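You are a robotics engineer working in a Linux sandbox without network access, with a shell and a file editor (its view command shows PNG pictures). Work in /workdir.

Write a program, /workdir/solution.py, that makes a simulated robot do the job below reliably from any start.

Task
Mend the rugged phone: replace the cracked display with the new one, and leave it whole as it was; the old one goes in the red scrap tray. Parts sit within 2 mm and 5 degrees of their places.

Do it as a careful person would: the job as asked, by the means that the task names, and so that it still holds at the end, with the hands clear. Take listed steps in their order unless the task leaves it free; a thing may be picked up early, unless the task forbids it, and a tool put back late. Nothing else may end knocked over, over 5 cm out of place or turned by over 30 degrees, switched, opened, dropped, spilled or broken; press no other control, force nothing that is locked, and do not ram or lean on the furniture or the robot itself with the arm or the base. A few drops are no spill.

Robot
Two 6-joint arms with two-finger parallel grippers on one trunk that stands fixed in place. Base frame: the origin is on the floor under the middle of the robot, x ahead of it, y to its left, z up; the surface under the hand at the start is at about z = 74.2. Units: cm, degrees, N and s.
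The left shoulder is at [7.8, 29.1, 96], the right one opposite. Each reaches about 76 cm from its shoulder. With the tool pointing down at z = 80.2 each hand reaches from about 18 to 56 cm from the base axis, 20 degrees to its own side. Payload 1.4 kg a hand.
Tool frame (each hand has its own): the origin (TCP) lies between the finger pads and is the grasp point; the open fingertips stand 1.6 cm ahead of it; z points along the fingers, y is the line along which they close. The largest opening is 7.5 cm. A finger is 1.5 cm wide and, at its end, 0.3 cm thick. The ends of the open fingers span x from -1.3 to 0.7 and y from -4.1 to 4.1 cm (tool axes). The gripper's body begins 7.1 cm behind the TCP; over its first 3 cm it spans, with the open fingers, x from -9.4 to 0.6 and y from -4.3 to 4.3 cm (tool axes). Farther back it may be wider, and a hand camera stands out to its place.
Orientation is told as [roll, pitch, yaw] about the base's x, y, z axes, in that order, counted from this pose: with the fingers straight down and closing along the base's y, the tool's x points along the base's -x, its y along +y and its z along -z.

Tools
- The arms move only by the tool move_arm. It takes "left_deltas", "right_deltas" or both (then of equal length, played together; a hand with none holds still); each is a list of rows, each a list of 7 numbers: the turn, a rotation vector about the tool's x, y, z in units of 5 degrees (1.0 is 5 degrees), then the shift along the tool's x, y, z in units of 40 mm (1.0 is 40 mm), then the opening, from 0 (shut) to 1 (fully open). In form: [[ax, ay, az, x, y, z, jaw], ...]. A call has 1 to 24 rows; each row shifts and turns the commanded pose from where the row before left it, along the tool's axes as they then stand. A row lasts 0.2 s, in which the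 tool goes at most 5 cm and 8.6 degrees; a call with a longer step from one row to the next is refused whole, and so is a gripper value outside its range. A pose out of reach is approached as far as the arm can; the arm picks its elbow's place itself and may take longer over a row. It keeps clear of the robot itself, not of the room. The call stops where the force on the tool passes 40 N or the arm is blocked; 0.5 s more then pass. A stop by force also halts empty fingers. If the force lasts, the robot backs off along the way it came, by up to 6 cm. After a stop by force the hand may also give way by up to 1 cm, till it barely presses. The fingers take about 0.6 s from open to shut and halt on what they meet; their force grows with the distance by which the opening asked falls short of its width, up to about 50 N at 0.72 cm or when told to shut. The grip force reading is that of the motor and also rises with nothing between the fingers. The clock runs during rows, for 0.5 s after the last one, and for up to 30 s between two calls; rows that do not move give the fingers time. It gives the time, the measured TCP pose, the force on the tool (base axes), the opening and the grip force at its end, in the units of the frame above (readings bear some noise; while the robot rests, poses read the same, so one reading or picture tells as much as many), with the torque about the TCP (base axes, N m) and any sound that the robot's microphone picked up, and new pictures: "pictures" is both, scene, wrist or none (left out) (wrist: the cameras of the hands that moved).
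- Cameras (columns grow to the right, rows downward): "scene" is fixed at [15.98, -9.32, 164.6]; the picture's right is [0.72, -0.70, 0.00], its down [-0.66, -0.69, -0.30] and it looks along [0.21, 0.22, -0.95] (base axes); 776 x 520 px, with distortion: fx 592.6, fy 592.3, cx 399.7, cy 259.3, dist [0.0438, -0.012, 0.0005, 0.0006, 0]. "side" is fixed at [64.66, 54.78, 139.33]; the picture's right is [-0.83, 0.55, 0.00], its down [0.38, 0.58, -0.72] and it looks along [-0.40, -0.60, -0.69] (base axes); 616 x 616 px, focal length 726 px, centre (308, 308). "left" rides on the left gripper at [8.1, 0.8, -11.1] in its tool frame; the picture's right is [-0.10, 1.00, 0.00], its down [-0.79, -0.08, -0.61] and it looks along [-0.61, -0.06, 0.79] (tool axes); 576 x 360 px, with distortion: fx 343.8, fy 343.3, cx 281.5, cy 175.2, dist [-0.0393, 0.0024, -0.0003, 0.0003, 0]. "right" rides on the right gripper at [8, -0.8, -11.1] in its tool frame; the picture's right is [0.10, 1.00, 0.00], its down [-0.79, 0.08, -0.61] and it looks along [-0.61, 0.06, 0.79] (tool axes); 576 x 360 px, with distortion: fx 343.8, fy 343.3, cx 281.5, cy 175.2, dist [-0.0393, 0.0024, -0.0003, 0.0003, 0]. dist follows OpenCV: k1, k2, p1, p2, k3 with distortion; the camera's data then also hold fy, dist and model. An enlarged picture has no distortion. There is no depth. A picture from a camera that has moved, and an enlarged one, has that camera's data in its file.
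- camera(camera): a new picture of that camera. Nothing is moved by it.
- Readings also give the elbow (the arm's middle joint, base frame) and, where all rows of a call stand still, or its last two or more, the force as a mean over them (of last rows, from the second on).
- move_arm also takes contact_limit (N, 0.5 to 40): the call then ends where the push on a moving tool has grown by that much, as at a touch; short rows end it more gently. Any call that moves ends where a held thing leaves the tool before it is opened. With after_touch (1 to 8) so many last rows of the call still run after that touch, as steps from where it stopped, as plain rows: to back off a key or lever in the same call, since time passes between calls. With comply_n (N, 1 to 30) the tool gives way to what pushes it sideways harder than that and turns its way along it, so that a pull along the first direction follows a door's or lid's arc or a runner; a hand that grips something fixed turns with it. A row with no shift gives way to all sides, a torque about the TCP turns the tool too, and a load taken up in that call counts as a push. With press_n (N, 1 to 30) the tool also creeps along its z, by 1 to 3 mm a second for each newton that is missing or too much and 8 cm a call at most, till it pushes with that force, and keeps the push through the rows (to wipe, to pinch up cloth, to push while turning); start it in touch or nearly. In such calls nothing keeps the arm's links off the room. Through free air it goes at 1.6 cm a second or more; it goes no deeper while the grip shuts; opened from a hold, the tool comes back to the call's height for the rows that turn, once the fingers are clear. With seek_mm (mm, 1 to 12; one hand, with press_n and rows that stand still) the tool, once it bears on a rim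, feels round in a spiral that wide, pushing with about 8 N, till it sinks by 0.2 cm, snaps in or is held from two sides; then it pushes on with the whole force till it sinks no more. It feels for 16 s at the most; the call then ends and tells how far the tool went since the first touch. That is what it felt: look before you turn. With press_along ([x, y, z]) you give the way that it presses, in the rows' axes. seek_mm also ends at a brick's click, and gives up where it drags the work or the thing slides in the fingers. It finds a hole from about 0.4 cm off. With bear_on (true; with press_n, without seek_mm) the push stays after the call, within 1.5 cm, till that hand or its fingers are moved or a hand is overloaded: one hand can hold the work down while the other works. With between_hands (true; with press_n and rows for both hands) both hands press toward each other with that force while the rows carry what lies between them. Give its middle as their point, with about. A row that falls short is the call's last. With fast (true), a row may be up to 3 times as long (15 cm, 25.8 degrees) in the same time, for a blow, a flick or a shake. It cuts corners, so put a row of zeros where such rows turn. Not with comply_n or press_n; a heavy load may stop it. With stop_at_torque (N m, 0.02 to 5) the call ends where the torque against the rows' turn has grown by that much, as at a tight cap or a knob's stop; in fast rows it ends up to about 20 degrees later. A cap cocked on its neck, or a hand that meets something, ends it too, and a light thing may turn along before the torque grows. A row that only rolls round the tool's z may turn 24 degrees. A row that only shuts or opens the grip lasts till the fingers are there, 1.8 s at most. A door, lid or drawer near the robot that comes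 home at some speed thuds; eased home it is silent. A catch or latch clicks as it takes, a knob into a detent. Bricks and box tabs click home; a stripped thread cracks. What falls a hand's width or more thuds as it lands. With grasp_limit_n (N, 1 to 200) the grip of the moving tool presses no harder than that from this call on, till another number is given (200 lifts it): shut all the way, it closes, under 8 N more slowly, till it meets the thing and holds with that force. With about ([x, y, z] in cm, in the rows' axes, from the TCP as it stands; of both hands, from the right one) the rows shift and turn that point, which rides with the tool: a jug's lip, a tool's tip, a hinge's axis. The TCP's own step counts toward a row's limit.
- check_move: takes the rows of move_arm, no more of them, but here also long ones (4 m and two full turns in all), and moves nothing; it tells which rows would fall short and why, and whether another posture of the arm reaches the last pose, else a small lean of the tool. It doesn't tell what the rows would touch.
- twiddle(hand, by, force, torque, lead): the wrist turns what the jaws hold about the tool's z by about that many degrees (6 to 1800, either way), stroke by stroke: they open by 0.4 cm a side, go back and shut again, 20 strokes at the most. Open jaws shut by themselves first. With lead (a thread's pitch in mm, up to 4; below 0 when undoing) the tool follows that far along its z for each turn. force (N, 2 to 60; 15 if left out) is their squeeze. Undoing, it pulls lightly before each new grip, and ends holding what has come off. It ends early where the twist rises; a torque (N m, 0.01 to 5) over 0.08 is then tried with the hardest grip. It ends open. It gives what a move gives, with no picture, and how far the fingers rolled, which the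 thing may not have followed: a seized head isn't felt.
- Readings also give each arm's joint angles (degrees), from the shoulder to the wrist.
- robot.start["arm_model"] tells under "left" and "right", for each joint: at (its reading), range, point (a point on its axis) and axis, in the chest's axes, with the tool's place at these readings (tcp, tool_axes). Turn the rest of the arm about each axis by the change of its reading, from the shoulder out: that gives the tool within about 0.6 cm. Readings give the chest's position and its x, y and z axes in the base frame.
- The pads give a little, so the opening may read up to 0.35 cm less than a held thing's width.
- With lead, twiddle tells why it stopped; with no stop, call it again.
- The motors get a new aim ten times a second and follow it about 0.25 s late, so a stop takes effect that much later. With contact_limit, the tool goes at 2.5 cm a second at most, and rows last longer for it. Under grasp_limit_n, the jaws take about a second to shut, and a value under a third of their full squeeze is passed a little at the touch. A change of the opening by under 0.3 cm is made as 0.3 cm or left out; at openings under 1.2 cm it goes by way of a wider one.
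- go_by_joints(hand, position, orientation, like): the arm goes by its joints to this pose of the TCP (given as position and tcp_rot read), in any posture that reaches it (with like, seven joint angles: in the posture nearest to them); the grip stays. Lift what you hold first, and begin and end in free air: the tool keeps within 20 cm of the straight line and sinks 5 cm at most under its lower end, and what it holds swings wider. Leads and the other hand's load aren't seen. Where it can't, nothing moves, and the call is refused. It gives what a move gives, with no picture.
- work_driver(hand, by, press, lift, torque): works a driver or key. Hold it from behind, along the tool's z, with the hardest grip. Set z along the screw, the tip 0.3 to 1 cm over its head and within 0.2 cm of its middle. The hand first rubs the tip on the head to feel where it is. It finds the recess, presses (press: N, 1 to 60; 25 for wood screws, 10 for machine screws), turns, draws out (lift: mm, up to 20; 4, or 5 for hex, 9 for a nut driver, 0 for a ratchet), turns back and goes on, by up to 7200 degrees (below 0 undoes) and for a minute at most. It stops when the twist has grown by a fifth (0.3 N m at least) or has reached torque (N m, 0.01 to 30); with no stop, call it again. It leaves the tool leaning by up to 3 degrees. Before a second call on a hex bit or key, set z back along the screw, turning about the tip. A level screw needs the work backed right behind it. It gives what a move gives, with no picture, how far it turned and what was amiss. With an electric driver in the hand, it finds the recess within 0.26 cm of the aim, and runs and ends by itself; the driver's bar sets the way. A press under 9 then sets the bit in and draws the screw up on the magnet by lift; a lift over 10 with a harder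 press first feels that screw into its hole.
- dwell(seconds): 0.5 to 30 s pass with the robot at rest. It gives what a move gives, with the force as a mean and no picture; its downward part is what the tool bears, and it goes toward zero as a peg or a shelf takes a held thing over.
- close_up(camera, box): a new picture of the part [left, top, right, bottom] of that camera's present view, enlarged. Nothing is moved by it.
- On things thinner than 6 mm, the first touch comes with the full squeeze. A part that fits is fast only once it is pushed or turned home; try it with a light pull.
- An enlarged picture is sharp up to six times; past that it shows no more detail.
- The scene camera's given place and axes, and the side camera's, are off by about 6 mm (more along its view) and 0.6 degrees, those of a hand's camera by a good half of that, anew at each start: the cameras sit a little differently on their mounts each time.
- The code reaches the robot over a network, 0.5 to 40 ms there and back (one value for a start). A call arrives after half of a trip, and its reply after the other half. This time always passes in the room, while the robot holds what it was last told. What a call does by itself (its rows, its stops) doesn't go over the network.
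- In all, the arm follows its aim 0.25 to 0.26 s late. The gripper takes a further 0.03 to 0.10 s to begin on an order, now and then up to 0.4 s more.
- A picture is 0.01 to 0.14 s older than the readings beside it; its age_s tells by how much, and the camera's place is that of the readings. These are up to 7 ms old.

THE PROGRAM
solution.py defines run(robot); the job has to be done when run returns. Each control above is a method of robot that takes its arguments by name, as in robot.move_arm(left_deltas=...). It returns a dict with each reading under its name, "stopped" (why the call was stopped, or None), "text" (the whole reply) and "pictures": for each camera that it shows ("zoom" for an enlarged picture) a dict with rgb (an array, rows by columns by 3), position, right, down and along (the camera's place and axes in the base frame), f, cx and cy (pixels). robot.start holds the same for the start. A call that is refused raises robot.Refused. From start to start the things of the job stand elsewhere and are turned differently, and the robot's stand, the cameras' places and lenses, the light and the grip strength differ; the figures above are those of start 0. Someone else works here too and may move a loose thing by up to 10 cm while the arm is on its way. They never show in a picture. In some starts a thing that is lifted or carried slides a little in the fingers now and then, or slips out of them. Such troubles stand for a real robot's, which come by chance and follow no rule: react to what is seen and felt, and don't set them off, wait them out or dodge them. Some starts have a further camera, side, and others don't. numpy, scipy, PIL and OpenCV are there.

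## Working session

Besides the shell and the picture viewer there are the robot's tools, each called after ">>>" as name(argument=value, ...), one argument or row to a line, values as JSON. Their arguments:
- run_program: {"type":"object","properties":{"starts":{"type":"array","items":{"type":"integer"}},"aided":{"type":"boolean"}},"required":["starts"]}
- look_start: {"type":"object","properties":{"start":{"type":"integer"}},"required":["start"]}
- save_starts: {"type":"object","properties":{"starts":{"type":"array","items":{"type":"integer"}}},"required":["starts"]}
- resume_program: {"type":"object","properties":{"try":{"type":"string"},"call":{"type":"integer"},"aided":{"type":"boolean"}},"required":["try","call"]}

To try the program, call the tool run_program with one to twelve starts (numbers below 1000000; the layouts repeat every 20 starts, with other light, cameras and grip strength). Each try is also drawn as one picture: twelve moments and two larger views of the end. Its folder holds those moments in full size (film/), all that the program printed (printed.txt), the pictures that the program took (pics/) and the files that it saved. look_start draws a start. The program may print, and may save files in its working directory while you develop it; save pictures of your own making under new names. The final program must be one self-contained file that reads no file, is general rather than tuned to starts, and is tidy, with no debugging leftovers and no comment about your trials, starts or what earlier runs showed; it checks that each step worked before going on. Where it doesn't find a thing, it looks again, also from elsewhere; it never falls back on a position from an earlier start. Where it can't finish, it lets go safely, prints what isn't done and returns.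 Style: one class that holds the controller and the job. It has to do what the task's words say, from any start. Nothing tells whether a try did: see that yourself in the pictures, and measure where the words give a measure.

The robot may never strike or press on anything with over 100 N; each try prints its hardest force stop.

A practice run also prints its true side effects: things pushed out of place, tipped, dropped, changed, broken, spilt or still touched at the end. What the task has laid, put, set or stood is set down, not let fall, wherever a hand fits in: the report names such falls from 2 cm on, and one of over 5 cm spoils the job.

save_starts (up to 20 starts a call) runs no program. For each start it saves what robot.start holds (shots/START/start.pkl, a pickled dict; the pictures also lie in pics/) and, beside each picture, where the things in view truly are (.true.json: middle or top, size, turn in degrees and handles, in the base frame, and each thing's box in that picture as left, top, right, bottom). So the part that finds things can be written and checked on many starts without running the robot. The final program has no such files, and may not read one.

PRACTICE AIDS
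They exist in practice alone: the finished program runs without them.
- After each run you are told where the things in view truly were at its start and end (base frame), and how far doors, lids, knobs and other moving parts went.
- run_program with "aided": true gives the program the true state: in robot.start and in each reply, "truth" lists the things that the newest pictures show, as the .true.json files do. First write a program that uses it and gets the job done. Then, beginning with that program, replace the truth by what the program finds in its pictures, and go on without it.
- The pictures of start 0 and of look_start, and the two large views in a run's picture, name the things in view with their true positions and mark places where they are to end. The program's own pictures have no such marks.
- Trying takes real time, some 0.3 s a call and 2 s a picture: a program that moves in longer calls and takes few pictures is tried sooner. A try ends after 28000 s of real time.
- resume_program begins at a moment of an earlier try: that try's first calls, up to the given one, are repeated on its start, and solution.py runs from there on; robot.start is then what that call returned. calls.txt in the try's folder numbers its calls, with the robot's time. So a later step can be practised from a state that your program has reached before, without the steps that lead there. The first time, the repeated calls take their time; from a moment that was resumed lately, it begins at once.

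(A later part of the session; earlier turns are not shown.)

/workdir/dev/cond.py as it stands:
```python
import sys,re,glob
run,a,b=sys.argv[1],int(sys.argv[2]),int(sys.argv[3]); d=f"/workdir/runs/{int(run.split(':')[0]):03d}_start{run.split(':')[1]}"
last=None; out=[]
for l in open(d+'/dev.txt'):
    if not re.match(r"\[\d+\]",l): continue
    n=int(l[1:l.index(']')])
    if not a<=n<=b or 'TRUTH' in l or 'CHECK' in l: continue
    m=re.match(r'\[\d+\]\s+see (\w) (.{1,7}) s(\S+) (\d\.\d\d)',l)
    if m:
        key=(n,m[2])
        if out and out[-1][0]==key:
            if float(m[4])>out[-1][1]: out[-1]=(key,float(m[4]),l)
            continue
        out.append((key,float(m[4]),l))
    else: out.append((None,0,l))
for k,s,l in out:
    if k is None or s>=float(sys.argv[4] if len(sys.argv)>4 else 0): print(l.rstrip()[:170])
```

>>> run_program(
  starts=[191,192,193,194,195,196,197,199,200,201,202,203],
)

```text
start 191: the program ran to its end; ended at 906 s after 710 calls; force stops 0; side effects: none; picture: runs/083_start191/film.png
truly, at the start (base frame, cm): rugged phone body middle [43.0, 9.5, 76.3], turned -90.0 degrees; new display middle [51.0, 28.5, 75.5], turned -51.0 degrees; phone bezel middle [43.0, 9.5, 77.0], turned -90.0 degrees; orange bumper middle [49.6, 9.5, 77.1], turned -90.0 degrees; grey bumper middle [36.3, 9.5, 77.1], turned -90.0 degrees; cracked display middle [43.0, 9.5, 76.8], turned -90.0 degrees; scrap top [43.0, -13.0, 74.6], turned -90.0 degrees; red scrap tray middle [43.0, -13.0, 75.4], turned -90.0 degrees; screen rest middle [51.0, 28.5, 74.7], turned -54.0 degrees; purple cloth middle [41.8, -38.2, 75.5], its own corners [[45.0, -31.5, 74.2], [38.8, -36.9, 74.1], [36.2, -48.6, 74.1], [52.6, -37.1, 74.1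]], 25% lying open; leaflet middle [66.0, -3.3, 87.5], turned -97.0 degrees
truly, at the end (base frame, cm): rugged phone body middle [43.0, 9.5, 76.3], turned -90.0 degrees; new display middle [43.0, 9.5, 76.8], turned -90.0 degrees; display bracket middle [49.0, 9.5, 76.9], turned -90.0 degrees; display bracket middle [37.0, 9.5, 76.9], turned -90.0 degrees; phone bezel middle [43.0, 9.5, 77.0], turned -90.0 degrees; orange bumper middle [49.7, 9.5, 77.1], turned -90.0 degrees; grey bumper middle [36.4, 9.5, 77.1], turned -90.0 degrees; cracked display middle [43.7, -13.8, 74.8], turned -89.0 degrees; scrap top [43.1, -13.5, 74.6], turned -89.0 degrees; purple cloth middle [41.8, -38.2, 75.5], its own corners [[45.0, -31.5, 74.2], [38.8, -36.9, 74.1], [36.2, -48.6, 74.1], [52.6, -37.1, 74.1]], 25% lying open; screen rest middle [51.0, 28.5, 74.7], turned -54.0 degrees; red scrap tray middle [43.1, -13.5, 75.4], turned -89.0 degrees
0 ok ; 6 ok ; 10 right ok ; 16 left ok ; 23 ok ; 29 grey bumper ok ; 81 orange bumper ok ; Trouble: stopped in row 8 (left hand): the held thing left the tool; the commanded pose is now the measured one.
139 bezel ok 1; 223 near bracket ok ; 248 far bracket ok ; Trouble: the cracked display was not where it had been.
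Trouble: the fingers did not get hold of the cracked display.
275 cracked display ok 2; 423 new display ok ; 487 far bracket ok ; 536 near bracket ok ; 586 bezel ok ; 632 orange bumper ok ; 669 grey bumper ok ; 705 ok ; The phone is mended.
calls 710 t 906.1

start 192: the program ran to its end; ended at 1205 s after 796 calls; force stops 0; side effects: none; picture: runs/083_start192/film.png
truly, at the start (base frame, cm): rugged phone body middle [48.0, 14.5, 76.3], turned -90.0 degrees; new display middle [35.9, 26.8, 75.5], turned -120.0 degrees; phone bezel middle [48.0, 14.5, 77.0], turned -90.0 degrees; orange bumper middle [54.6, 14.5, 77.1], turned -90.0 degrees; grey bumper middle [41.3, 14.5, 77.1], turned -90.0 degrees; cracked display middle [48.0, 14.5, 76.8], turned -90.0 degrees; scrap top [48.0, -8.0, 74.6], turned -90.0 degrees; screen rest middle [35.9, 26.8, 74.7], turned -123.0 degrees; red scrap tray middle [48.0, -8.0, 75.4], turned -90.0 degrees; purple cloth middle [46.8, -33.2, 75.5], its own corners [[50.0, -26.5, 74.2], [43.8, -31.9, 74.1], [41.2, -43.6, 74.1], [57.6, -32.1, 74.1]], 25% lying open
truly, at the end (base frame, cm): rugged phone body middle [48.0, 14.5, 76.3], turned -90.0 degrees; new display middle [48.0, 14.5, 76.8], turned -90.0 degrees; display bracket middle [54.1, 14.5, 76.9], turned -90.0 degrees; phone bezel middle [48.0, 14.5, 77.0], turned -89.0 degrees; orange bumper middle [54.7, 14.6, 77.1], turned -90.0 degrees; grey bumper middle [41.4, 14.5, 77.1], turned -90.0 degrees; cracked display middle [48.4, -8.2, 74.8], turned -90.0 degrees; scrap top [48.0, -8.0, 74.6], turned -90.0 degrees; screen rest middle [35.9, 26.8, 74.7], turned -123.0 degrees; purple cloth middle [46.8, -33.2, 75.5], its own corners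 [[50.0, -26.5, 74.2], [43.8, -31.9, 74.1], [41.2, -43.6, 74.1], [57.6, -32.1, 74.1]], 25% lying open; red scrap tray middle [48.0, -8.0, 75.4], turned -90.0 degrees
0 ok ; 6 ok ; 10 right ok ; 16 left ok ; 23 ok ; 33 grey bumper ok ; 89 orange bumper ok ; Trouble: the phone does not look as expected to the left hand.
Trouble: the phone does not look as expected to the left hand.
Trouble: the phone does not look as expected to the left hand.
Trouble: the phone does not look as expected to the left hand.
Trouble: the phone does not look as expected to the left hand.
139 bezel ok 5; 419 near bracket ok ; 443 far bracket ok ; 468 cracked display ok ; 495 new display ok ; 545 far bracket ok ; 630 near bracket ok ; 662 bezel ok ; 710 orange bumper ok ; 748 grey bumper ok ; 791 ok ; The phone is mended.
calls 796 t 1205.2

start 193: the program ran to its end; ended at 928 s after 742 calls; force stops 0; side effects: none; picture: runs/083_start193/film.png
truly, at the start (base frame, cm): rugged phone body middle [43.0, 19.5, 76.3], turned -90.0 degrees; new display middle [32.9, 32.8, 75.5], turned -74.0 degrees; phone bezel middle [43.0, 19.5, 77.0], turned -90.0 degrees; orange bumper middle [49.6, 19.5, 77.1], turned -90.0 degrees; grey bumper middle [36.3, 19.5, 77.1], turned -90.0 degrees; cracked display middle [43.0, 19.5, 76.8], turned -90.0 degrees; scrap top [43.0, -3.0, 74.6], turned -90.0 degrees; screen rest middle [32.9, 32.8, 74.7], turned -77.0 degrees; red scrap tray middle [43.0, -3.0, 75.4], turned -90.0 degrees; purple cloth middle [41.8, -28.2, 75.5], its own corners [[45.0, -21.5, 74.2], [38.8, -26.9, 74.1], [36.2, -38.6, 74.1], [52.6, -27.1, 74.1]], 25% lying open; leaflet middle [69.6, 17.5, 87.5], turned -76.0 degrees
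truly, at the end (base frame, cm): rugged phone body middle [43.0, 19.5, 76.3], turned -90.0 degrees; new display middle [43.0, 19.5, 76.8], turned -90.0 degrees; display bracket middle [37.0, 19.5, 76.9], turned -90.0 degrees; phone bezel middle [43.0, 19.5, 77.0], turned -90.0 degrees; orange bumper middle [49.7, 19.5, 77.2], turned -87.0 degrees; grey bumper middle [36.4, 19.5, 77.1], turned -89.0 degrees; cracked display middle [43.5, -3.0, 74.8], turned -90.0 degrees; scrap top [43.0, -3.0, 74.6], turned -90.0 degrees; screen rest middle [32.9, 32.8, 74.7], turned -77.0 degrees; purple cloth middle [41.8, -28.2, 75.5], its own corners [[45.0, -21.5, 74.2], [38.8, -26.9, 74.1], [36.2, -38.6, 74.1], [52.6, -27.1, 74.1]], 25% lying open; red scrap tray middle [43.0, -3.0, 75.4], turned -90.0 degrees
0 ok ; 6 ok ; 10 right ok ; 16 left ok ; 23 ok ; 33 grey bumper ok ; 87 orange bumper ok ; 142 bezel ok ; 200 near bracket ok ; 230 far bracket ok ; 274 cracked display ok ; 304 new display ok ; 371 far bracket ok ; 437 near bracket ok ; Trouble: stopped in row 8 (left hand): the held thing left the tool; the commanded pose is now the measured one.
515 bezel ok 1; 652 orange bumper ok ; 694 grey bumper ok ; 737 ok ; The phone is mended.
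calls 742 t 927.6

start 194: the program ran to its end; ended at 743 s after 599 calls; force stops 0; side effects: none; picture: runs/083_start194/film.png
truly, at the start (base frame, cm): rugged phone body middle [43.0, 9.5, 76.3], turned -90.0 degrees; new display middle [45.7, 27.4, 75.5], turned -77.0 degrees; phone bezel middle [43.0, 9.5, 77.0], turned -90.0 degrees; orange bumper middle [49.6, 9.5, 77.1], turned -90.0 degrees; grey bumper middle [36.4, 9.5, 77.1], turned -90.0 degrees; cracked display middle [43.0, 9.5, 76.8], turned -90.0 degrees; scrap top [43.0, -13.0, 74.6], turned -90.0 degrees; screen rest middle [45.7, 27.4, 74.7], turned -80.0 degrees; red scrap tray middle [43.0, -13.0, 75.4], turned -90.0 degrees; purple cloth middle [41.8, -38.2, 75.5], its own corners [[45.0, -31.5, 74.2], [38.7, -36.9, 74.1], [36.2, -48.6, 74.1], [52.6, -37.1, 74.1]], 25% lying open; leaflet middle [74.0, 2.1, 87.5], turned -101.0 degrees
truly, at the end (base frame, cm): rugged phone body middle [43.0, 9.5, 76.3], turned -90.0 degrees; new display middle [43.0, 9.5, 76.8], turned -90.0 degrees; display bracket middle [48.9, 9.5, 76.9], turned -90.0 degrees; display bracket middle [36.9, 9.4, 76.9], turned -90.0 degrees; phone bezel middle [43.0, 9.5, 77.0], turned -90.0 degrees; orange bumper middle [49.6, 9.5, 77.1], turned -89.0 degrees; grey bumper middle [36.3, 9.5, 77.1], turned -90.0 degrees; cracked display middle [43.0, -12.9, 74.8], turned -90.0 degrees; scrap top [43.0, -13.0, 74.6], turned -90.0 degrees; purple cloth middle [41.8, -38.2, 75.5], its own corners [[45.0, -31.5, 74.2], [38.7, -36.9, 74.1], [36.2, -48.6, 74.1], [52.6, -37.1, 74.1]], 25% lying open; screen rest middle [45.7, 27.4, 74.7], turned -80.0 degrees; red scrap tray middle [43.0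, -13.0, 75.4], turned -90.0 degrees
0 ok ; 6 ok ; 10 right ok ; 16 left ok ; 23 ok ; 29 grey bumper ok ; 82 orange bumper ok ; 137 bezel ok ; 193 near bracket ok ; 219 far bracket ok ; 257 cracked display ok ; 296 new display ok ; 334 far bracket ok ; 381 near bracket ok ; 425 bezel ok ; 502 orange bumper ok ; 561 grey bumper ok ; 594 ok ; The phone is mended.
calls 599 t 743.3

start 195: the program ran to its end; ended at 831 s after 647 calls; force stops 0; side effects: none; picture: runs/083_start195/film.png
truly, at the start (base frame, cm): rugged phone body middle [38.0, 4.5, 76.3], turned -90.0 degrees; new display middle [38.8, 16.9, 75.5], turned -63.0 degrees; phone bezel middle [38.0, 4.5, 77.0], turned -90.0 degrees; orange bumper middle [44.6, 4.5, 77.1], turned -90.0 degrees; grey bumper middle [31.4, 4.5, 77.1], turned -90.0 degrees; cracked display middle [38.0, 4.5, 76.8], turned -90.0 degrees; scrap top [38.0, -18.0, 74.6], turned -90.0 degrees; red scrap tray middle [38.0, -18.0, 75.4], turned -90.0 degrees; purple cloth middle [36.8, -43.2, 75.5], its own corners [[40.0, -36.5, 74.2], [33.7, -41.9, 74.1], [31.2, -53.6, 74.1], [47.6, -42.1, 74.1]], 25% lying open; screen rest middle [38.8, 16.9, 74.7], turned -66.0 degrees; leaflet middle [69.7, 0.6, 87.5], turned -88.0 degrees
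truly, at the end (base frame, cm): rugged phone body middle [38.0, 4.5, 76.3], turned -90.0 degrees; new display middle [38.0, 4.5, 76.8], turned -90.0 degrees; phone bezel middle [38.0, 4.5, 77.0], turned -90.0 degrees; orange bumper middle [44.7, 4.5, 77.1], turned -91.0 degrees; grey bumper middle [31.4, 4.5, 77.1], turned -91.0 degrees; cracked display middle [38.2, -18.0, 74.8], turned -90.0 degrees; scrap top [38.0, -18.0, 74.6], turned -90.0 degrees; purple cloth middle [36.8, -43.2, 75.5], its own corners [[40.0, -36.5, 74.2], [33.7, -41.9, 74.1], [31.2, -53.6, 74.1], [47.6, -42.1, 74.1]], 25% lying open; red scrap tray middle [38.0, -18.0, 75.4], turned -90.0 degrees; screen rest middle [38.8, 16.9, 74.7], turned -66.0 degrees
0 ok ; 6 ok ; 10 right ok ; 17 left ok ; 24 ok ; 34 grey bumper ok ; 86 orange bumper ok ; 133 bezel ok ; 190 near bracket ok ; 217 far bracket ok ; 241 cracked display ok ; 277 new display ok ; 339 far bracket ok ; Trouble: stopped in row 21 (left hand): the held thing left the tool; the commanded pose is now the measured one.
376 near bracket ok 1; 467 bezel ok ; 510 orange bumper ok ; Trouble: the grey bumper was not where it had been.
557 grey bumper ok 1; 642 ok ; The phone is mended.
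calls 647 t 830.6

start 196: the program ran to its end; ended at 719 s after 577 calls; force stops 0; side effects: none; picture: runs/083_start196/film.png
truly, at the start (base frame, cm): rugged phone body middle [38.0, 9.5, 76.3], turned -90.0 degrees; new display middle [38.7, 29.2, 75.5], turned -49.0 degrees; phone bezel middle [38.0, 9.5, 77.0], turned -90.0 degrees; orange bumper middle [44.6, 9.5, 77.1], turned -90.0 degrees; grey bumper middle [31.3, 9.5, 77.1], turned -90.0 degrees; cracked display middle [38.0, 9.5, 76.8], turned -90.0 degrees; scrap top [38.0, -13.0, 74.6], turned -90.0 degrees; red scrap tray middle [38.0, -13.0, 75.4], turned -90.0 degrees; screen rest middle [38.7, 29.2, 74.7], turned -52.0 degrees; leaflet middle [63.3, -1.5, 87.5], turned -99.0 degrees; purple cloth middle [36.8, -38.2, 75.5], its own corners [[40.0, -31.5, 74.2], [33.8, -36.9, 74.1], [31.2, -48.6, 74.1], [47.6, -37.1, 74.1]], 25% lying open
truly, at the end (base frame, cm): rugged phone body middle [38.0, 9.5, 76.3], turned -90.0 degrees; new display middle [38.0, 9.5, 76.8], turned -90.0 degrees; display bracket middle [44.0, 9.5, 76.9], turned -90.0 degrees; phone bezel middle [38.0, 9.5, 77.0], turned -90.0 degrees; orange bumper middle [44.7, 9.5, 77.1], turned -89.0 degrees; grey bumper middle [31.4, 9.5, 77.1], turned -90.0 degrees; cracked display middle [37.2, -13.4, 74.8], turned -89.0 degrees; scrap top [38.0, -13.0, 74.6], turned -90.0 degrees; purple cloth middle [36.8, -38.2, 75.5], its own corners [[40.0, -31.5, 74.2], [33.8, -36.9, 74.1], [31.2, -48.6, 74.1], [47.6, -37.1, 74.1]], 25% lying open; screen rest middle [38.7, 29.2, 74.7], turned -52.0 degrees; red scrap tray middle [38.0, -13.0, 75.4], turned -90.0 degrees
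0 ok ; 6 ok ; 10 right ok ; 16 left ok ; 23 ok ; 29 grey bumper ok ; 88 orange bumper ok ; 137 bezel ok ; 198 near bracket ok ; 224 far bracket ok ; 249 cracked display ok ; 307 new display ok ; 346 far bracket ok ; 388 near bracket ok ; 424 bezel ok ; 471 orange bumper ok ; 522 grey bumper ok ; 572 ok ; The phone is mended.
calls 577 t 719.2

start 197: the program ran to its end; ended at 709 s after 585 calls; force stops 0; side effects: none; picture: runs/083_start197/film.png
truly, at the start (base frame, cm): rugged phone body middle [43.0, 9.5, 76.3], turned -90.0 degrees; new display middle [44.5, 28.4, 75.5], turned -79.0 degrees; phone bezel middle [43.0, 9.5, 77.0], turned -90.0 degrees; orange bumper middle [49.6, 9.5, 77.1], turned -90.0 degrees; grey bumper middle [36.4, 9.5, 77.1], turned -90.0 degrees; cracked display middle [43.0, 9.5, 76.8], turned -90.0 degrees; scrap top [43.0, -13.0, 74.6], turned -90.0 degrees; screen rest middle [44.5, 28.4, 74.7], turned -82.0 degrees; red scrap tray middle [43.0, -13.0, 75.4], turned -90.0 degrees; leaflet middle [69.3, 16.0, 87.5], turned -90.0 degrees; purple cloth middle [41.8, -38.2, 75.5], its own corners [[45.0, -31.5, 74.2], [38.7, -36.9, 74.1], [36.2, -48.6, 74.1], [52.6, -37.1, 74.1]], 25% lying open
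truly, at the end (base frame, cm): rugged phone body middle [43.0, 9.5, 76.3], turned -90.0 degrees; new display middle [43.0, 9.5, 76.8], turned -90.0 degrees; display bracket middle [48.9, 9.5, 76.9], turned -90.0 degrees; phone bezel middle [43.0, 9.5, 77.0], turned -90.0 degrees; orange bumper middle [49.6, 9.5, 77.1], turned -89.0 degrees; grey bumper middle [36.3, 9.5, 77.1], turned -90.0 degrees; cracked display middle [42.6, -13.3, 74.8], turned -90.0 degrees; scrap top [43.0, -13.0, 74.6], turned -90.0 degrees; purple cloth middle [41.8, -38.2, 75.5], its own corners [[45.0, -31.5, 74.2], [38.7, -36.9, 74.1], [36.2, -48.6, 74.1], [52.6, -37.1, 74.1]], 25% lying open; screen rest middle [44.5, 28.4, 74.7], turned -82.0 degrees; red scrap tray middle [43.0, -13.0, 75.4], turned -90.0 degrees
0 ok ; 6 ok ; 10 right ok ; 16 left ok ; 23 ok ; 29 grey bumper ok ; 84 orange bumper ok ; 142 bezel ok ; 193 near bracket ok ; 223 far bracket ok ; 249 cracked display ok ; 292 new display ok ; 348 far bracket ok ; 389 near bracket ok ; 455 bezel ok ; 503 orange bumper ok ; 544 grey bumper ok ; 580 ok ; The phone is mended.
calls 585 t 709.2

start 199: the program ran to its end; ended at 723 s after 593 calls; force stops 0; side effects: none; picture: runs/083_start199/film.png
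truly, at the start (base frame, cm): rugged phone body middle [43.0, -0.5, 76.3], turned -90.0 degrees; new display middle [44.5, 12.2, 75.5], turned -101.0 degrees; phone bezel middle [43.0, -0.5, 77.0], turned -90.0 degrees; orange bumper middle [49.6, -0.5, 77.1], turned -90.0 degrees; grey bumper middle [36.4, -0.5, 77.1], turned -90.0 degrees; cracked display middle [43.0, -0.5, 76.8], turned -90.0 degrees; scrap top [43.0, -23.0, 74.6], turned -90.0 degrees; red scrap tray middle [43.0, -23.0, 75.4], turned -90.0 degrees; screen rest middle [44.5, 12.2, 74.7], turned -104.0 degrees; leaflet middle [64.8, -8.1, 87.5], turned -94.0 degrees; purple cloth middle [41.8, -48.2, 75.5], its own corners [[45.0, -41.5, 74.2], [38.7, -46.9, 74.1], [36.2, -58.6, 74.1], [52.6, -47.1, 74.1]], 25% lying open
truly, at the end (base frame, cm): rugged phone body middle [43.0, -0.5, 76.3], turned -90.0 degrees; new display middle [43.0, -0.5, 76.8], turned -90.0 degrees; display bracket middle [49.0, -0.4, 76.9], turned -90.0 degrees; display bracket middle [37.0, -0.5, 76.9], turned -90.0 degrees; phone bezel middle [43.0, -0.5, 77.0], turned -90.0 degrees; orange bumper middle [49.7, -0.5, 77.1], turned -89.0 degrees; grey bumper middle [36.4, -0.5, 77.1], turned -90.0 degrees; cracked display middle [43.6, -23.0, 74.8], turned -90.0 degrees; scrap top [43.0, -23.0, 74.6], turned -90.0 degrees; purple cloth middle [41.8, -48.2, 75.5], its own corners [[45.0, -41.5, 74.2], [38.7, -46.9, 74.1], [36.2, -58.6, 74.1], [52.6, -47.1, 74.1]], 25% lying open; red scrap tray middle [43.0, -23.0, 75.4], turned -90.0 degrees; screen rest middle [44.5, 12.2, 74.7], turned -104.0 degrees
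0 ok ; 6 ok ; 10 right ok ; 16 left ok ; 23 ok ; 29 grey bumper ok ; 80 orange bumper ok ; Trouble: a pose was out of reach of the right arm.
131 bezel ok 1; 193 near bracket ok ; 218 far bracket ok ; 244 cracked display ok ; 281 new display ok ; 323 far bracket ok ; 406 near bracket ok ; 445 bezel ok ; 497 orange bumper ok ; 537 grey bumper ok ; 588 ok ; The phone is mended.
calls 593 t 723.0

start 200: the program ran to its end; ended at 716 s after 532 calls; force stops 0; side effects: none; picture: runs/083_start200/film.png
truly, at the start (base frame, cm): rugged phone body middle [38.0, 9.5, 76.3], turned -90.0 degrees; new display middle [38.8, 24.8, 75.5], turned -80.0 degrees; phone bezel middle [38.0, 9.5, 77.0], turned -90.0 degrees; orange bumper middle [44.6, 9.5, 77.1], turned -90.0 degrees; grey bumper middle [31.3, 9.5, 77.1], turned -90.0 degrees; cracked display middle [38.0, 9.5, 76.8], turned -90.0 degrees; scrap top [38.0, -13.0, 74.6], turned -90.0 degrees; screen rest middle [38.8, 24.8, 74.7], turned -83.0 degrees; red scrap tray middle [38.0, -13.0, 75.4], turned -90.0 degrees; purple cloth middle [36.8, -38.2, 75.5], its own corners [[40.0, -31.5, 74.2], [33.8, -36.9, 74.1], [31.2, -48.6, 74.1], [47.6, -37.1, 74.1]], 25% lying open; leaflet middle [64.9, 5.1, 87.5], turned -99.0 degrees
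truly, at the end (base frame, cm): rugged phone body middle [38.0, 9.5, 76.3], turned -90.0 degrees; new display middle [38.0, 9.6, 76.8], turned -90.0 degrees; display bracket middle [44.0, 9.5, 76.9], turned -90.0 degrees; phone bezel middle [38.0, 9.5, 77.0], turned -90.0 degrees; orange bumper middle [44.7, 9.5, 77.1], turned -90.0 degrees; grey bumper middle [31.4, 9.6, 77.1], turned -91.0 degrees; cracked display middle [38.4, -13.1, 74.8], turned -89.0 degrees; scrap top [38.0, -13.0, 74.6], turned -90.0 degrees; purple cloth middle [36.8, -38.2, 75.5], its own corners [[40.0, -31.5, 74.2], [33.8, -36.9, 74.1], [31.2, -48.6, 74.1], [47.6, -37.1, 74.1]], 25% lying open; screen rest middle [38.9, 24.8, 74.7], turned -83.0 degrees; red scrap tray middle [38.0, -13.0, 75.4], turned -90.0 degrees
0 ok ; 6 ok ; 10 right ok ; 16 left ok ; 23 ok ; 33 grey bumper ok ; 89 orange bumper ok ; 144 bezel ok ; 201 near bracket ok ; 226 far bracket ok ; 251 cracked display ok ; 290 new display ok ; 327 far bracket ok ; 368 near bracket ok ; 404 bezel ok ; 458 orange bumper ok ; 493 grey bumper ok ; 527 ok ; The phone is mended.
calls 532 t 715.5

start 201: the program ran to its end; ended at 791 s after 648 calls; force stops 0; side effects: none; picture: runs/083_start201/film.png
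truly, at the start (base frame, cm): rugged phone body middle [43.0, -0.5, 76.3], turned -90.0 degrees; new display middle [34.1, 13.3, 75.5], turned -62.0 degrees; phone bezel middle [43.0, -0.5, 77.0], turned -90.0 degrees; orange bumper middle [49.6, -0.5, 77.1], turned -90.0 degrees; grey bumper middle [36.4, -0.5, 77.1], turned -90.0 degrees; cracked display middle [43.0, -0.5, 76.8], turned -90.0 degrees; scrap top [43.0, -23.0, 74.6], turned -90.0 degrees; screen rest middle [34.1, 13.3, 74.7], turned -65.0 degrees; red scrap tray middle [43.0, -23.0, 75.4], turned -90.0 degrees; purple cloth middle [41.8, -48.2, 75.5], its own corners [[45.0, -41.5, 74.2], [38.7, -46.9, 74.1], [36.2, -58.6, 74.1], [52.6, -47.1, 74.1]], 25% lying open; leaflet middle [71.5, 6.6, 87.5], turned -84.0 degrees
truly, at the end (base frame, cm): rugged phone body middle [43.0, -0.5, 76.3], turned -90.0 degrees; new display middle [43.0, -0.5, 76.8], turned -90.0 degrees; phone bezel middle [43.0, -0.5, 77.0], turned -90.0 degrees; orange bumper middle [49.6, -0.5, 77.1], turned -89.0 degrees; grey bumper middle [36.3, -0.5, 77.1], turned -89.0 degrees; cracked display middle [43.1, -23.1, 74.8], turned -91.0 degrees; scrap top [43.0, -23.0, 74.6], turned -90.0 degrees; purple cloth middle [41.8, -48.2, 75.5], its own corners [[45.0, -41.5, 74.2], [38.7, -46.9, 74.1], [36.2, -58.6, 74.1], [52.6, -47.1, 74.1]], 25% lying open; red scrap tray middle [43.0, -23.0, 75.4], turned -90.0 degrees; screen rest middle [34.1, 13.3, 74.7], turned -65.0 degrees
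0 ok ; 6 ok ; 10 right ok ; 16 left ok ; 23 ok ; 29 grey bumper ok ; 83 orange bumper ok ; 136 bezel ok ; 192 near bracket ok ; Trouble: stopped in row 4 (left hand): the held thing left the tool; the commanded pose is now the measured one.
221 far bracket ok 1; 290 cracked display ok ; 326 new display ok ; 389 far bracket ok ; 432 near bracket ok ; 465 bezel ok ; Trouble: the orange bumper was not where it had been.
512 orange bumper ok 1; 598 grey bumper ok ; 643 ok ; The phone is mended.
calls 648 t 791.0

start 202: the program ran to its end; ended at 730 s after 552 calls; force stops 0; side effects: none; picture: runs/083_start202/film.png
truly, at the start (base frame, cm): rugged phone body middle [43.0, -0.5, 76.3], turned -90.0 degrees; new display middle [41.8, 19.1, 75.5], turned -70.0 degrees; phone bezel middle [43.0, -0.5, 77.0], turned -90.0 degrees; orange bumper middle [49.6, -0.5, 77.1], turned -90.0 degrees; grey bumper middle [36.4, -0.5, 77.1], turned -90.0 degrees; cracked display middle [43.0, -0.5, 76.8], turned -90.0 degrees; scrap top [43.0, -23.0, 74.6], turned -90.0 degrees; red scrap tray middle [43.0, -23.0, 75.4], turned -90.0 degrees; screen rest middle [41.8, 19.1, 74.7], turned -73.0 degrees; purple cloth middle [41.8, -48.2, 75.5], its own corners [[45.0, -41.5, 74.2], [38.7, -46.9, 74.1], [36.2, -58.6, 74.1], [52.6, -47.1, 74.1]], 25% lying open
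truly, at the end (base frame, cm): rugged phone body middle [43.0, -0.5, 76.3], turned -90.0 degrees; new display middle [43.0, -0.6, 76.8], turned -90.0 degrees; display bracket middle [49.0, -0.6, 76.9], turned -90.0 degrees; phone bezel middle [43.0, -0.5, 77.0], turned -90.0 degrees; orange bumper middle [49.7, -0.5, 77.1], turned -89.0 degrees; grey bumper middle [36.4, -0.5, 77.1], turned -90.0 degrees; cracked display middle [43.5, -23.2, 74.8], turned -90.0 degrees; scrap top [43.0, -23.0, 74.6], turned -90.0 degrees; purple cloth middle [41.8, -48.2, 75.5], its own corners [[45.0, -41.5, 74.2], [38.7, -46.9, 74.1], [36.2, -58.6, 74.1], [52.6, -47.1, 74.1]], 25% lying open; red scrap tray middle [43.0, -23.0, 75.4], turned -90.0 degrees; screen rest middle [41.8, 19.1, 74.7], turned -73.0 degrees
0 ok ; 6 ok ; 10 right ok ; 16 left ok ; 23 ok ; 29 grey bumper ok ; 82 orange bumper ok ; 133 bezel ok ; 193 near bracket ok ; 218 far bracket ok ; 245 cracked display ok ; 289 new display ok ; 331 far bracket ok ; 369 near bracket ok ; 404 bezel ok ; 450 orange bumper ok ; 503 grey bumper ok ; 547 ok ; The phone is mended.
calls 552 t 729.5

start 203: the program ran to its end; ended at 717 s after 534 calls; force stops 0; side effects: none; picture: runs/083_start203/film.png
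truly, at the start (base frame, cm): rugged phone body middle [38.0, 9.5, 76.3], turned -90.0 degrees; new display middle [29.5, 27.3, 75.5], turned -50.0 degrees; phone bezel middle [38.0, 9.5, 77.0], turned -90.0 degrees; orange bumper middle [44.6, 9.5, 77.1], turned -90.0 degrees; grey bumper middle [31.3, 9.5, 77.1], turned -90.0 degrees; cracked display middle [38.0, 9.5, 76.8], turned -90.0 degrees; scrap top [38.0, -13.0, 74.6], turned -90.0 degrees; red scrap tray middle [38.0, -13.0, 75.4], turned -90.0 degrees; purple cloth middle [36.8, -38.2, 75.5], its own corners [[40.0, -31.5, 74.2], [33.8, -36.9, 74.1], [31.2, -48.6, 74.1], [47.6, -37.1, 74.1]], 25% lying open; leaflet middle [60.0, 18.1, 87.5], turned -88.0 degrees
truly, at the end (base frame, cm): rugged phone body middle [38.0, 9.6, 76.3], turned -90.0 degrees; new display middle [38.0, 9.6, 76.8], turned -90.0 degrees; display bracket middle [44.0, 9.6, 76.9], turned -90.0 degrees; display bracket middle [32.0, 9.6, 76.9], turned -90.0 degrees; phone bezel middle [38.0, 9.6, 77.0], turned -90.0 degrees; orange bumper middle [44.7, 9.6, 77.1], turned -90.0 degrees; grey bumper middle [31.4, 9.5, 77.1], turned -90.0 degrees; cracked display middle [37.6, -13.2, 74.8], turned -90.0 degrees; scrap top [38.0, -13.0, 74.6], turned -90.0 degrees; purple cloth middle [36.8, -38.2, 75.5], its own corners [[40.0, -31.5, 74.2], [33.8, -36.9, 74.1], [31.2, -48.6, 74.1], [47.6, -37.1, 74.1]], 25% lying open; screen rest middle [29.5, 27.3, 74.7], turned -53.0 degrees; red scrap tray middle [38.0, -13.0, 75.4], turned -90.0 degrees; leaflet middle [60.0, 18.1, 87.5], turned -88.0 degrees
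0 ok ; 6 ok ; 10 right ok ; 16 left ok ; 24 ok ; 34 grey bumper ok ; 88 orange bumper ok ; 137 bezel ok ; 193 near bracket ok ; 220 far bracket ok ; 245 cracked display ok ; 282 new display ok ; 318 far bracket ok ; 360 near bracket ok ; 395 bezel ok ; 454 orange bumper ok ; 495 grey bumper ok ; 529 ok ; The phone is mended.
calls 534 t 716.6
```

```bash
cd /workdir; python3 dev/cond.py 83:192 139 420 | cut -c1-190 | head -150
```

```text
[139]    see l orange  s1.3 1.00 orang[ 0.16 -0.06 -0.08 -0.01 -0.03 -0.03]
[139]   lay orange bumper [33.   13.   74.2   0.23] -> [32.94 13.09 74.12  0.01]
[139] ===== remove bezel t=270
[151]   plan_pull bezel at -6.5 lean 31 hold -0.7 strength 10.8 q [31. 77. 59. -5. 34. 65.] apart 3.4
[153]    see r fixture s6 0.89 slack[-0.4   0.49  1.18  0.79 -0.52  3.2 ]
[155]    see r fixture s1.2 0.88 slack[ 0.06  0.25  0.08 -0.25  0.27  0.01]
[163]    see l fixture s2 0.94 slack[ 0.1   0.14  0.18  0.18 -0.11 -0.09]
[163]    see l bezel s0 0.94
[165]    see l fixture s0.6 0.94 slack[ 0.03  0.07  0.02 -0.22  0.1  -0.19]
[165]    see l bezel s0 0.94
[170]    see l fixture s0 0.94 slack[-0.04 -0.01 -0.01  0.21 -0.23  0.18]
[170]    see l bezel s0 0.96
[172]   grasp bezel w=5.89 lean 31 held [-0.09 -0.   -0.02 -0.08  0.39 -0.  ]
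[179]   hold_down tip [-0.8   1.1   3.35] want [-0.68  0.95  2.95] F [0.1, -2.0, 9.5]
[183]    see l fixture s0.6 0.49 slack[-0.12 -0.08 -0.02  0.16  0.23  0.01]
[183] TROUBLE in see_phone the phone does not look as expected to the left hand
[203]   plan_pull bezel at -6.5 lean 31 hold -0.6 strength 10.8 q [ 31.  77.  63. -12.  34.  66.] apart 3.5
[205]    see r fixture s6 0.89 slack[-0.46  0.45  1.23  0.6  -0.47  3.2 ]
[207]    see r fixture s1.2 0.83 slack[ 0.09  0.21  0.05 -0.12  0.1  -0.05]
[214]    see l fixture s2 0.93 slack[-0.   -0.05 -0.   -0.06  0.15 -0.04]
[214]    see l bezel s0 0.93
[216]    see l fixture s0.6 0.94 slack[ 0.03  0.07  0.   -0.08  0.1  -0.05]
[216]    see l bezel s0 0.96
[221]    see l fixture s0 0.94 slack[-0.08 -0.03 -0.01  0.15 -0.36 -0.02]
[221]    see l bezel s0 0.97
[224]   grasp bezel w=5.89 lean 31 held [-0.07  0.    0.03 -0.3  -0.02  0.  ]
[231]   hold_down tip [-0.51  1.33  3.19] want [-0.65  0.99  2.95] F [-1.8, -3.8, 9.9]
[234]    see l fixture s0.6 0.54 slack[-0.07 -0.05 -0.    0.05  0.42 -0.17]
[234] TROUBLE in see_phone the phone does not look as expected to the left hand
[254]   plan_pull bezel at -6.5 lean 30 hold -0.9 strength 10.8 q [31. 77. 58. -2. 34. 64.] apart 3.3
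[256]    see r fixture s6 0.93 slack[-0.42  0.54  1.16  0.74 -0.38  3.19]
[258]    see r fixture s1.2 0.91 slack[ 0.06  0.21  0.05 -0.29 -0.06 -0.05]
[265]    see l fixture s2 0.94 slack[ 0.04 -0.03 -0.01 -0.14  0.26  0.1 ]
[265]    see l bezel s0 0.95
[267]    see l fixture s0.6 0.94 slack[ 0.05  0.06  0.02 -0.01  0.04 -0.01]
[267]    see l bezel s0 0.95
[272]    see l fixture s0 0.93 slack[-0.07 -0.05  0.02  0.18 -0.17  0.02]
[272]    see l bezel s0 0.95
[274]   grasp bezel w=5.93 lean 30 held [ 0.02  0.   -0.02 -0.27  0.23 -0.  ]
[281]   hold_down tip [-0.98  1.15  3.29] want [-0.9   0.93  2.95] F [-1.6, -2.3, 8.9]
[284]    see l fixture s0.6 0.55 slack[-0.09 -0.02 -0.06 -0.    0.21 -0.08]
[284] TROUBLE in see_phone the phone does not look as expected to the left hand
[304]   plan_pull bezel at -6.5 lean 30 hold -1.0 strength 11.0 q [31. 78. 59. -5. 32. 61.] apart 3.5
[306]    see r fixture s6 0.87 slack[-0.48  0.41  1.25  0.58 -0.42  3.2 ]
[308]    see r fixture s1.2 0.86 slack[ 0.06  0.28  0.   -0.21 -0.03 -0.06]
[315]    see l fixture s2 0.94 slack[ 0.06 -0.02 -0.04 -0.14  0.16 -0.01]
[315]    see l bezel s0 0.96
[317]    see l fixture s0.6 0.94 slack[ 0.02  0.07  0.03 -0.12 -0.06 -0.08]
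[317]    see l bezel s0 0.97
[321]    see l fixture s0 0.94 slack[-0.06 -0.03  0.01  0.2  -0.11 -0.06]
[321]    see l bezel s0 0.96
[323]   grasp bezel w=5.93 lean 30 held [ 0.    0.    0.03 -0.19  0.06 -0.  ]
[330]   hold_down tip [-0.97  1.04  3.11] want [-0.97  0.83  2.95] F [-1.6, -2.9, 10.4]
[334]    see l fixture s0.6 0.53 slack[-0.15 -0.01 -0.06 -0.05  0.15 -0.06]
[334] TROUBLE in see_phone the phone does not look as expected to the left hand
[354]   plan_pull bezel at -6.5 lean 31 hold -1.0 strength 11.0 q [31. 79. 56. -2. 31. 58.] apart 3.5
[356]    see r fixture s6 0.93 slack[-0.47  0.39  1.24  0.58 -0.21  3.26]
[358]    see r fixture s1.2 0.85 slack[ 0.06  0.26  0.01 -0.18 -0.36 -0.08]
[365]    see l fixture s2 0.94 slack[ 0.03 -0.05 -0.02 -0.03  0.17  0.12]
[365]    see l bezel s0 0.94
[367]    see l fixture s0.6 0.94 slack[ 0.02  0.07  0.01 -0.1  -0.1  -0.07]
[367]    see l bezel s0 0.96
[370]    see l fixture s0 0.94 slack[ 0.01  0.01  0.01  0.07 -0.02  0.06]
[370]    see l bezel s0 0.97
[372]   grasp bezel w=5.93 lean 31 held [-0.02  0.   -0.05 -0.19  0.13 -0.  ]
[378]   hold_down tip [-1.17  1.16  3.07] want [-1.01  0.82  2.95] F [-3.2, -3.1, 10.0]
[382]    see l fixture s0.6 0.56 slack[-0.19 -0.1  -0.03  0.03  0.11 -0.07]
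[382] TROUBLE in see_phone the phone does not look as expected to the left hand
[383] HEARD pop
[394]    see l fixture s2 0.93 slack[ 0.16 -0.05 -0.11 -0.6   0.41 -0.  ] bezel[ 0.01  0.05  0.12 -0.11  0.49 -1.43]
[394]    see l bezel s0 0.97
[396]    see l fixture s0.6 0.93 slack[-0.01 -0.07 -0.    0.16 -0.05  0.14] bezel[ 0.    0.    0.02  0.02  0.03 -0.04]
[396]    see l bezel s0 0.97
[402]    see l fixture s0 0.98 slack[0.08 0.01 0.01 0.08 0.18 0.01] bezel[ 0.01  0.   -0.    0.   -0.03 -0.  ]
[402]    see l bezel s0 0.97
[407]   grasp bezel w=5.93 lean 0 held [-0.07  0.    0.01  0.16  0.14 -0.  ]
[419]    see l bezel s1.3 0.99 bezel[0.14 0.03 0.05 0.06 0.48 0.12]
[419]   lay bezel [49.2  32.2  74.2   0.23] -> [49.23 32.19 74.25  0.41]
[419] ===== remove near bracket t=857
```

```bash
cd /workdir; python3 dev/cond.py 83:193 652 742 | cut -c1-190; python3 dev/cond.py 83:191 139 423 2 | cut -c1-190
```

```text
[652]    see l fixture s0.8 0.97 slack[-0.12 -0.09 -0.22 -0.23  0.09  0.01]
[652]    see l bezel s0 0.99
[652]   sits bezel True [ 0.  0.  0. -0. -0.  0.] []
[652] =====  orange bumper t=833
[657]    see l orange  s2 0.98 orang[-0.04  0.16 -0.12  0.06  0.02 -0.01]
[659]    see l orange  s0.6 0.98 orang[ 0.09 -0.04 -0.05  0.08  0.   -0.32]
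[664]    see l orange  s0 0.84 orang[ 0.04 -0.06  0.09  0.02 -0.01 -0.48]
[668]   grasp orange bumper w=6.37 lean 0 held [-0.05 -0.   -0.    0.32  0.28 -0.  ]
[670]    see l orange  s0.4 0.85 orang[-0.   -0.01 -0.   -0.01  0.    0.07]
[670]   measure_hold orange bumper [ 0.1  -0.01  2.06]
[673]    see l fixture s1.5 0.97 slack[0.04 0.19 0.2  0.07 0.04 0.17]
[673]    see l orange  s0 0.81
[677]    see l fixture s0 0.97 slack[-0.14  0.05 -0.25 -0.12 -0.16 -0.21]
[677]    see l orange  s0 0.81
[679]    see l fixture s0 0.97 slack[-0.07  0.03 -0.04 -0.1  -0.16  0.07]
[679]    see l orange  s0 0.81
[679]   align orange bumper (np.float64(0.35), 0) -> [ 0.37 -0.06]
[680]   lower orange bumper [ 0.12 -0.02  0.49  0.26  0.3   0.09]
[689] HEARD snap
[690]   press orange bumper True [-0.08 -0.23 -0.39 -0.67 -0.63  0.  ]
[694]    see l fixture s0.8 0.81 slack[ 0.11 -0.12 -0.02  0.02 -0.18  0.06]
[694]    see l orange  s0 0.63
[694]   sits orange bumper True [ 0. -0.  0. -0.  0.  0.] []
[694] =====  grey bumper t=877
[699]    see l grey bu s2 0.83 grey [-0.19 -0.59 -0.56  0.01  0.    2.61]
[701]    see l grey bu s0.6 0.92 grey [-0.02 -0.21 -0.03  0.02  0.   -0.39]
[709]    see l grey bu s0 0.85 grey [ 0.05 -0.05  0.15  0.01  0.   -0.02]
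[714]   grasp grey bumper w=6.33 lean -0 held [ 0.04 -0.   -0.08  0.19  0.17  0.  ]
[716]    see l grey bu s0.4 0.60 grey [ 0.02  0.    0.02  0.12  0.01 -0.17]
[716]   measure_hold grey bumper [-0.01 -0.    2.12]
[719]    see l fixture s1.5 0.98 slack[ 0.19 -0.31  0.16  0.43  0.29  0.04]
[719]    see l grey bu s0 0.98
[724]    see l fixture s0 0.98 slack[ 0.04 -0.03  0.13  0.07  0.12 -0.14]
[724]    see l grey bu s0 0.95
[724]   align grey bumper (np.float64(-0.35), 0) -> [-0.29  0.  ]
[725]   lower grey bumper [-0.48  0.07  0.76 -0.31  0.39 -0.34]
[732] HEARD snap
[733]   press grey bumper True [ 0.1  -0.1  -0.01 -0.13  0.11 -0.24]
[737]    see l fixture s0.8 0.96 slack[-0.08 -0.03 -0.15  0.05  0.28  0.21]
[737]    see l grey bu s0 0.90
[737]   sits grey bumper True [-0.  0. -0. -0. -0.  0.] []
[737] ===== withdraw t=920
[139]   lay orange bumper [39.   32.2  74.2   0.29] -> [38.78 32.17 74.09  0.43]
[139] ===== remove bezel t=252
[147]   plan_pull bezel at -6.5 lean 31 hold 0.3 strength 13.0 q [32. 68. 57. 39. 52. 41.] apart 1.4
[166]   grasp bezel w=5.9 lean 31 held [ 0.04  0.    0.05 -0.28 -0.75 -0.  ]
[172]   hold_down tip [-0.03  0.2   2.68] want [0.28 0.34 2.95] F [-3.3, -1.7, 11.3]
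[173] HEARD pop
[182] STOPPED stopped in row 8 (left hand): the held thing left the tool; the commanded pose is now the measured one
[184] TROUBLE in command stopped in row 8 (left hand): the held thing left the tool; the commanded pose is now the measured one
[184]   lose bezel [40.85 -0.27 74.2   0.05]
[197]   inspect bezel 0.99 [41.75  2.65 74.83  1.61]
[197]   seek bezel [41.75  2.65 74.83  1.61] tilt [ 7.89 -0.63]
[210]   grasp bezel w=5.92 lean 4 held [ 0.05  0.   -0.03  0.24  0.18 -0.  ]
[223]   lay bezel [31.2  -1.4  74.2   0.29] -> [31.23 -1.32 74.21  0.36]
[223] ===== remove near bracket t=393
[236]   grasp near bracket w=4.3 lean 0 held [ 0.07  0.   -0.05  0.05 -0.15 -0.  ]
[248]   lay near bracket [30.6  20.2  74.2   0.29] -> [30.31 20.3  74.11  0.46]
[248] ===== remove far bracket t=419
[263]   grasp far bracket w=4.3 lean 10 held [ 0.01  0.    0.05 -0.13 -0.07  0.  ]
[275]   lay far bracket [34.2  32.2  74.2   0.29] -> [34.   32.09 74.24  0.5 ]
[275] ===== scrap cracked display t=449
[288]   lose cracked display [43.11  9.31 76.64  0.69]
[288] TROUBLE in expect the cracked display was not where it had been
[295]   seek cracked display [42.88  9.01 77.16  1.46] tilt [2.58 3.37]
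[311]   grip w=3.91
[319]   grip w=3.98
[330]   grip w=3.94
[337]   grip w=5.27
[346]   grip w=5.27
[357]   drag cracked display
[357] TROUBLE in grasp the fingers did not get hold of the cracked display
[363]   seek cracked display [42.67  9.06 77.3  -1.83] tilt [-7.02 -4.64]
[406]   grasp cracked display w=4.91 lean 25 held [-0.13  0.   -0.15 -0.16 -0.25 -0.  ]
[420]   lay cracked display [ 43.7  -13.5   74.53   0.64] -> [ 44.03 -14.23  74.78   1.39]
[423] =====  new display t=642
```

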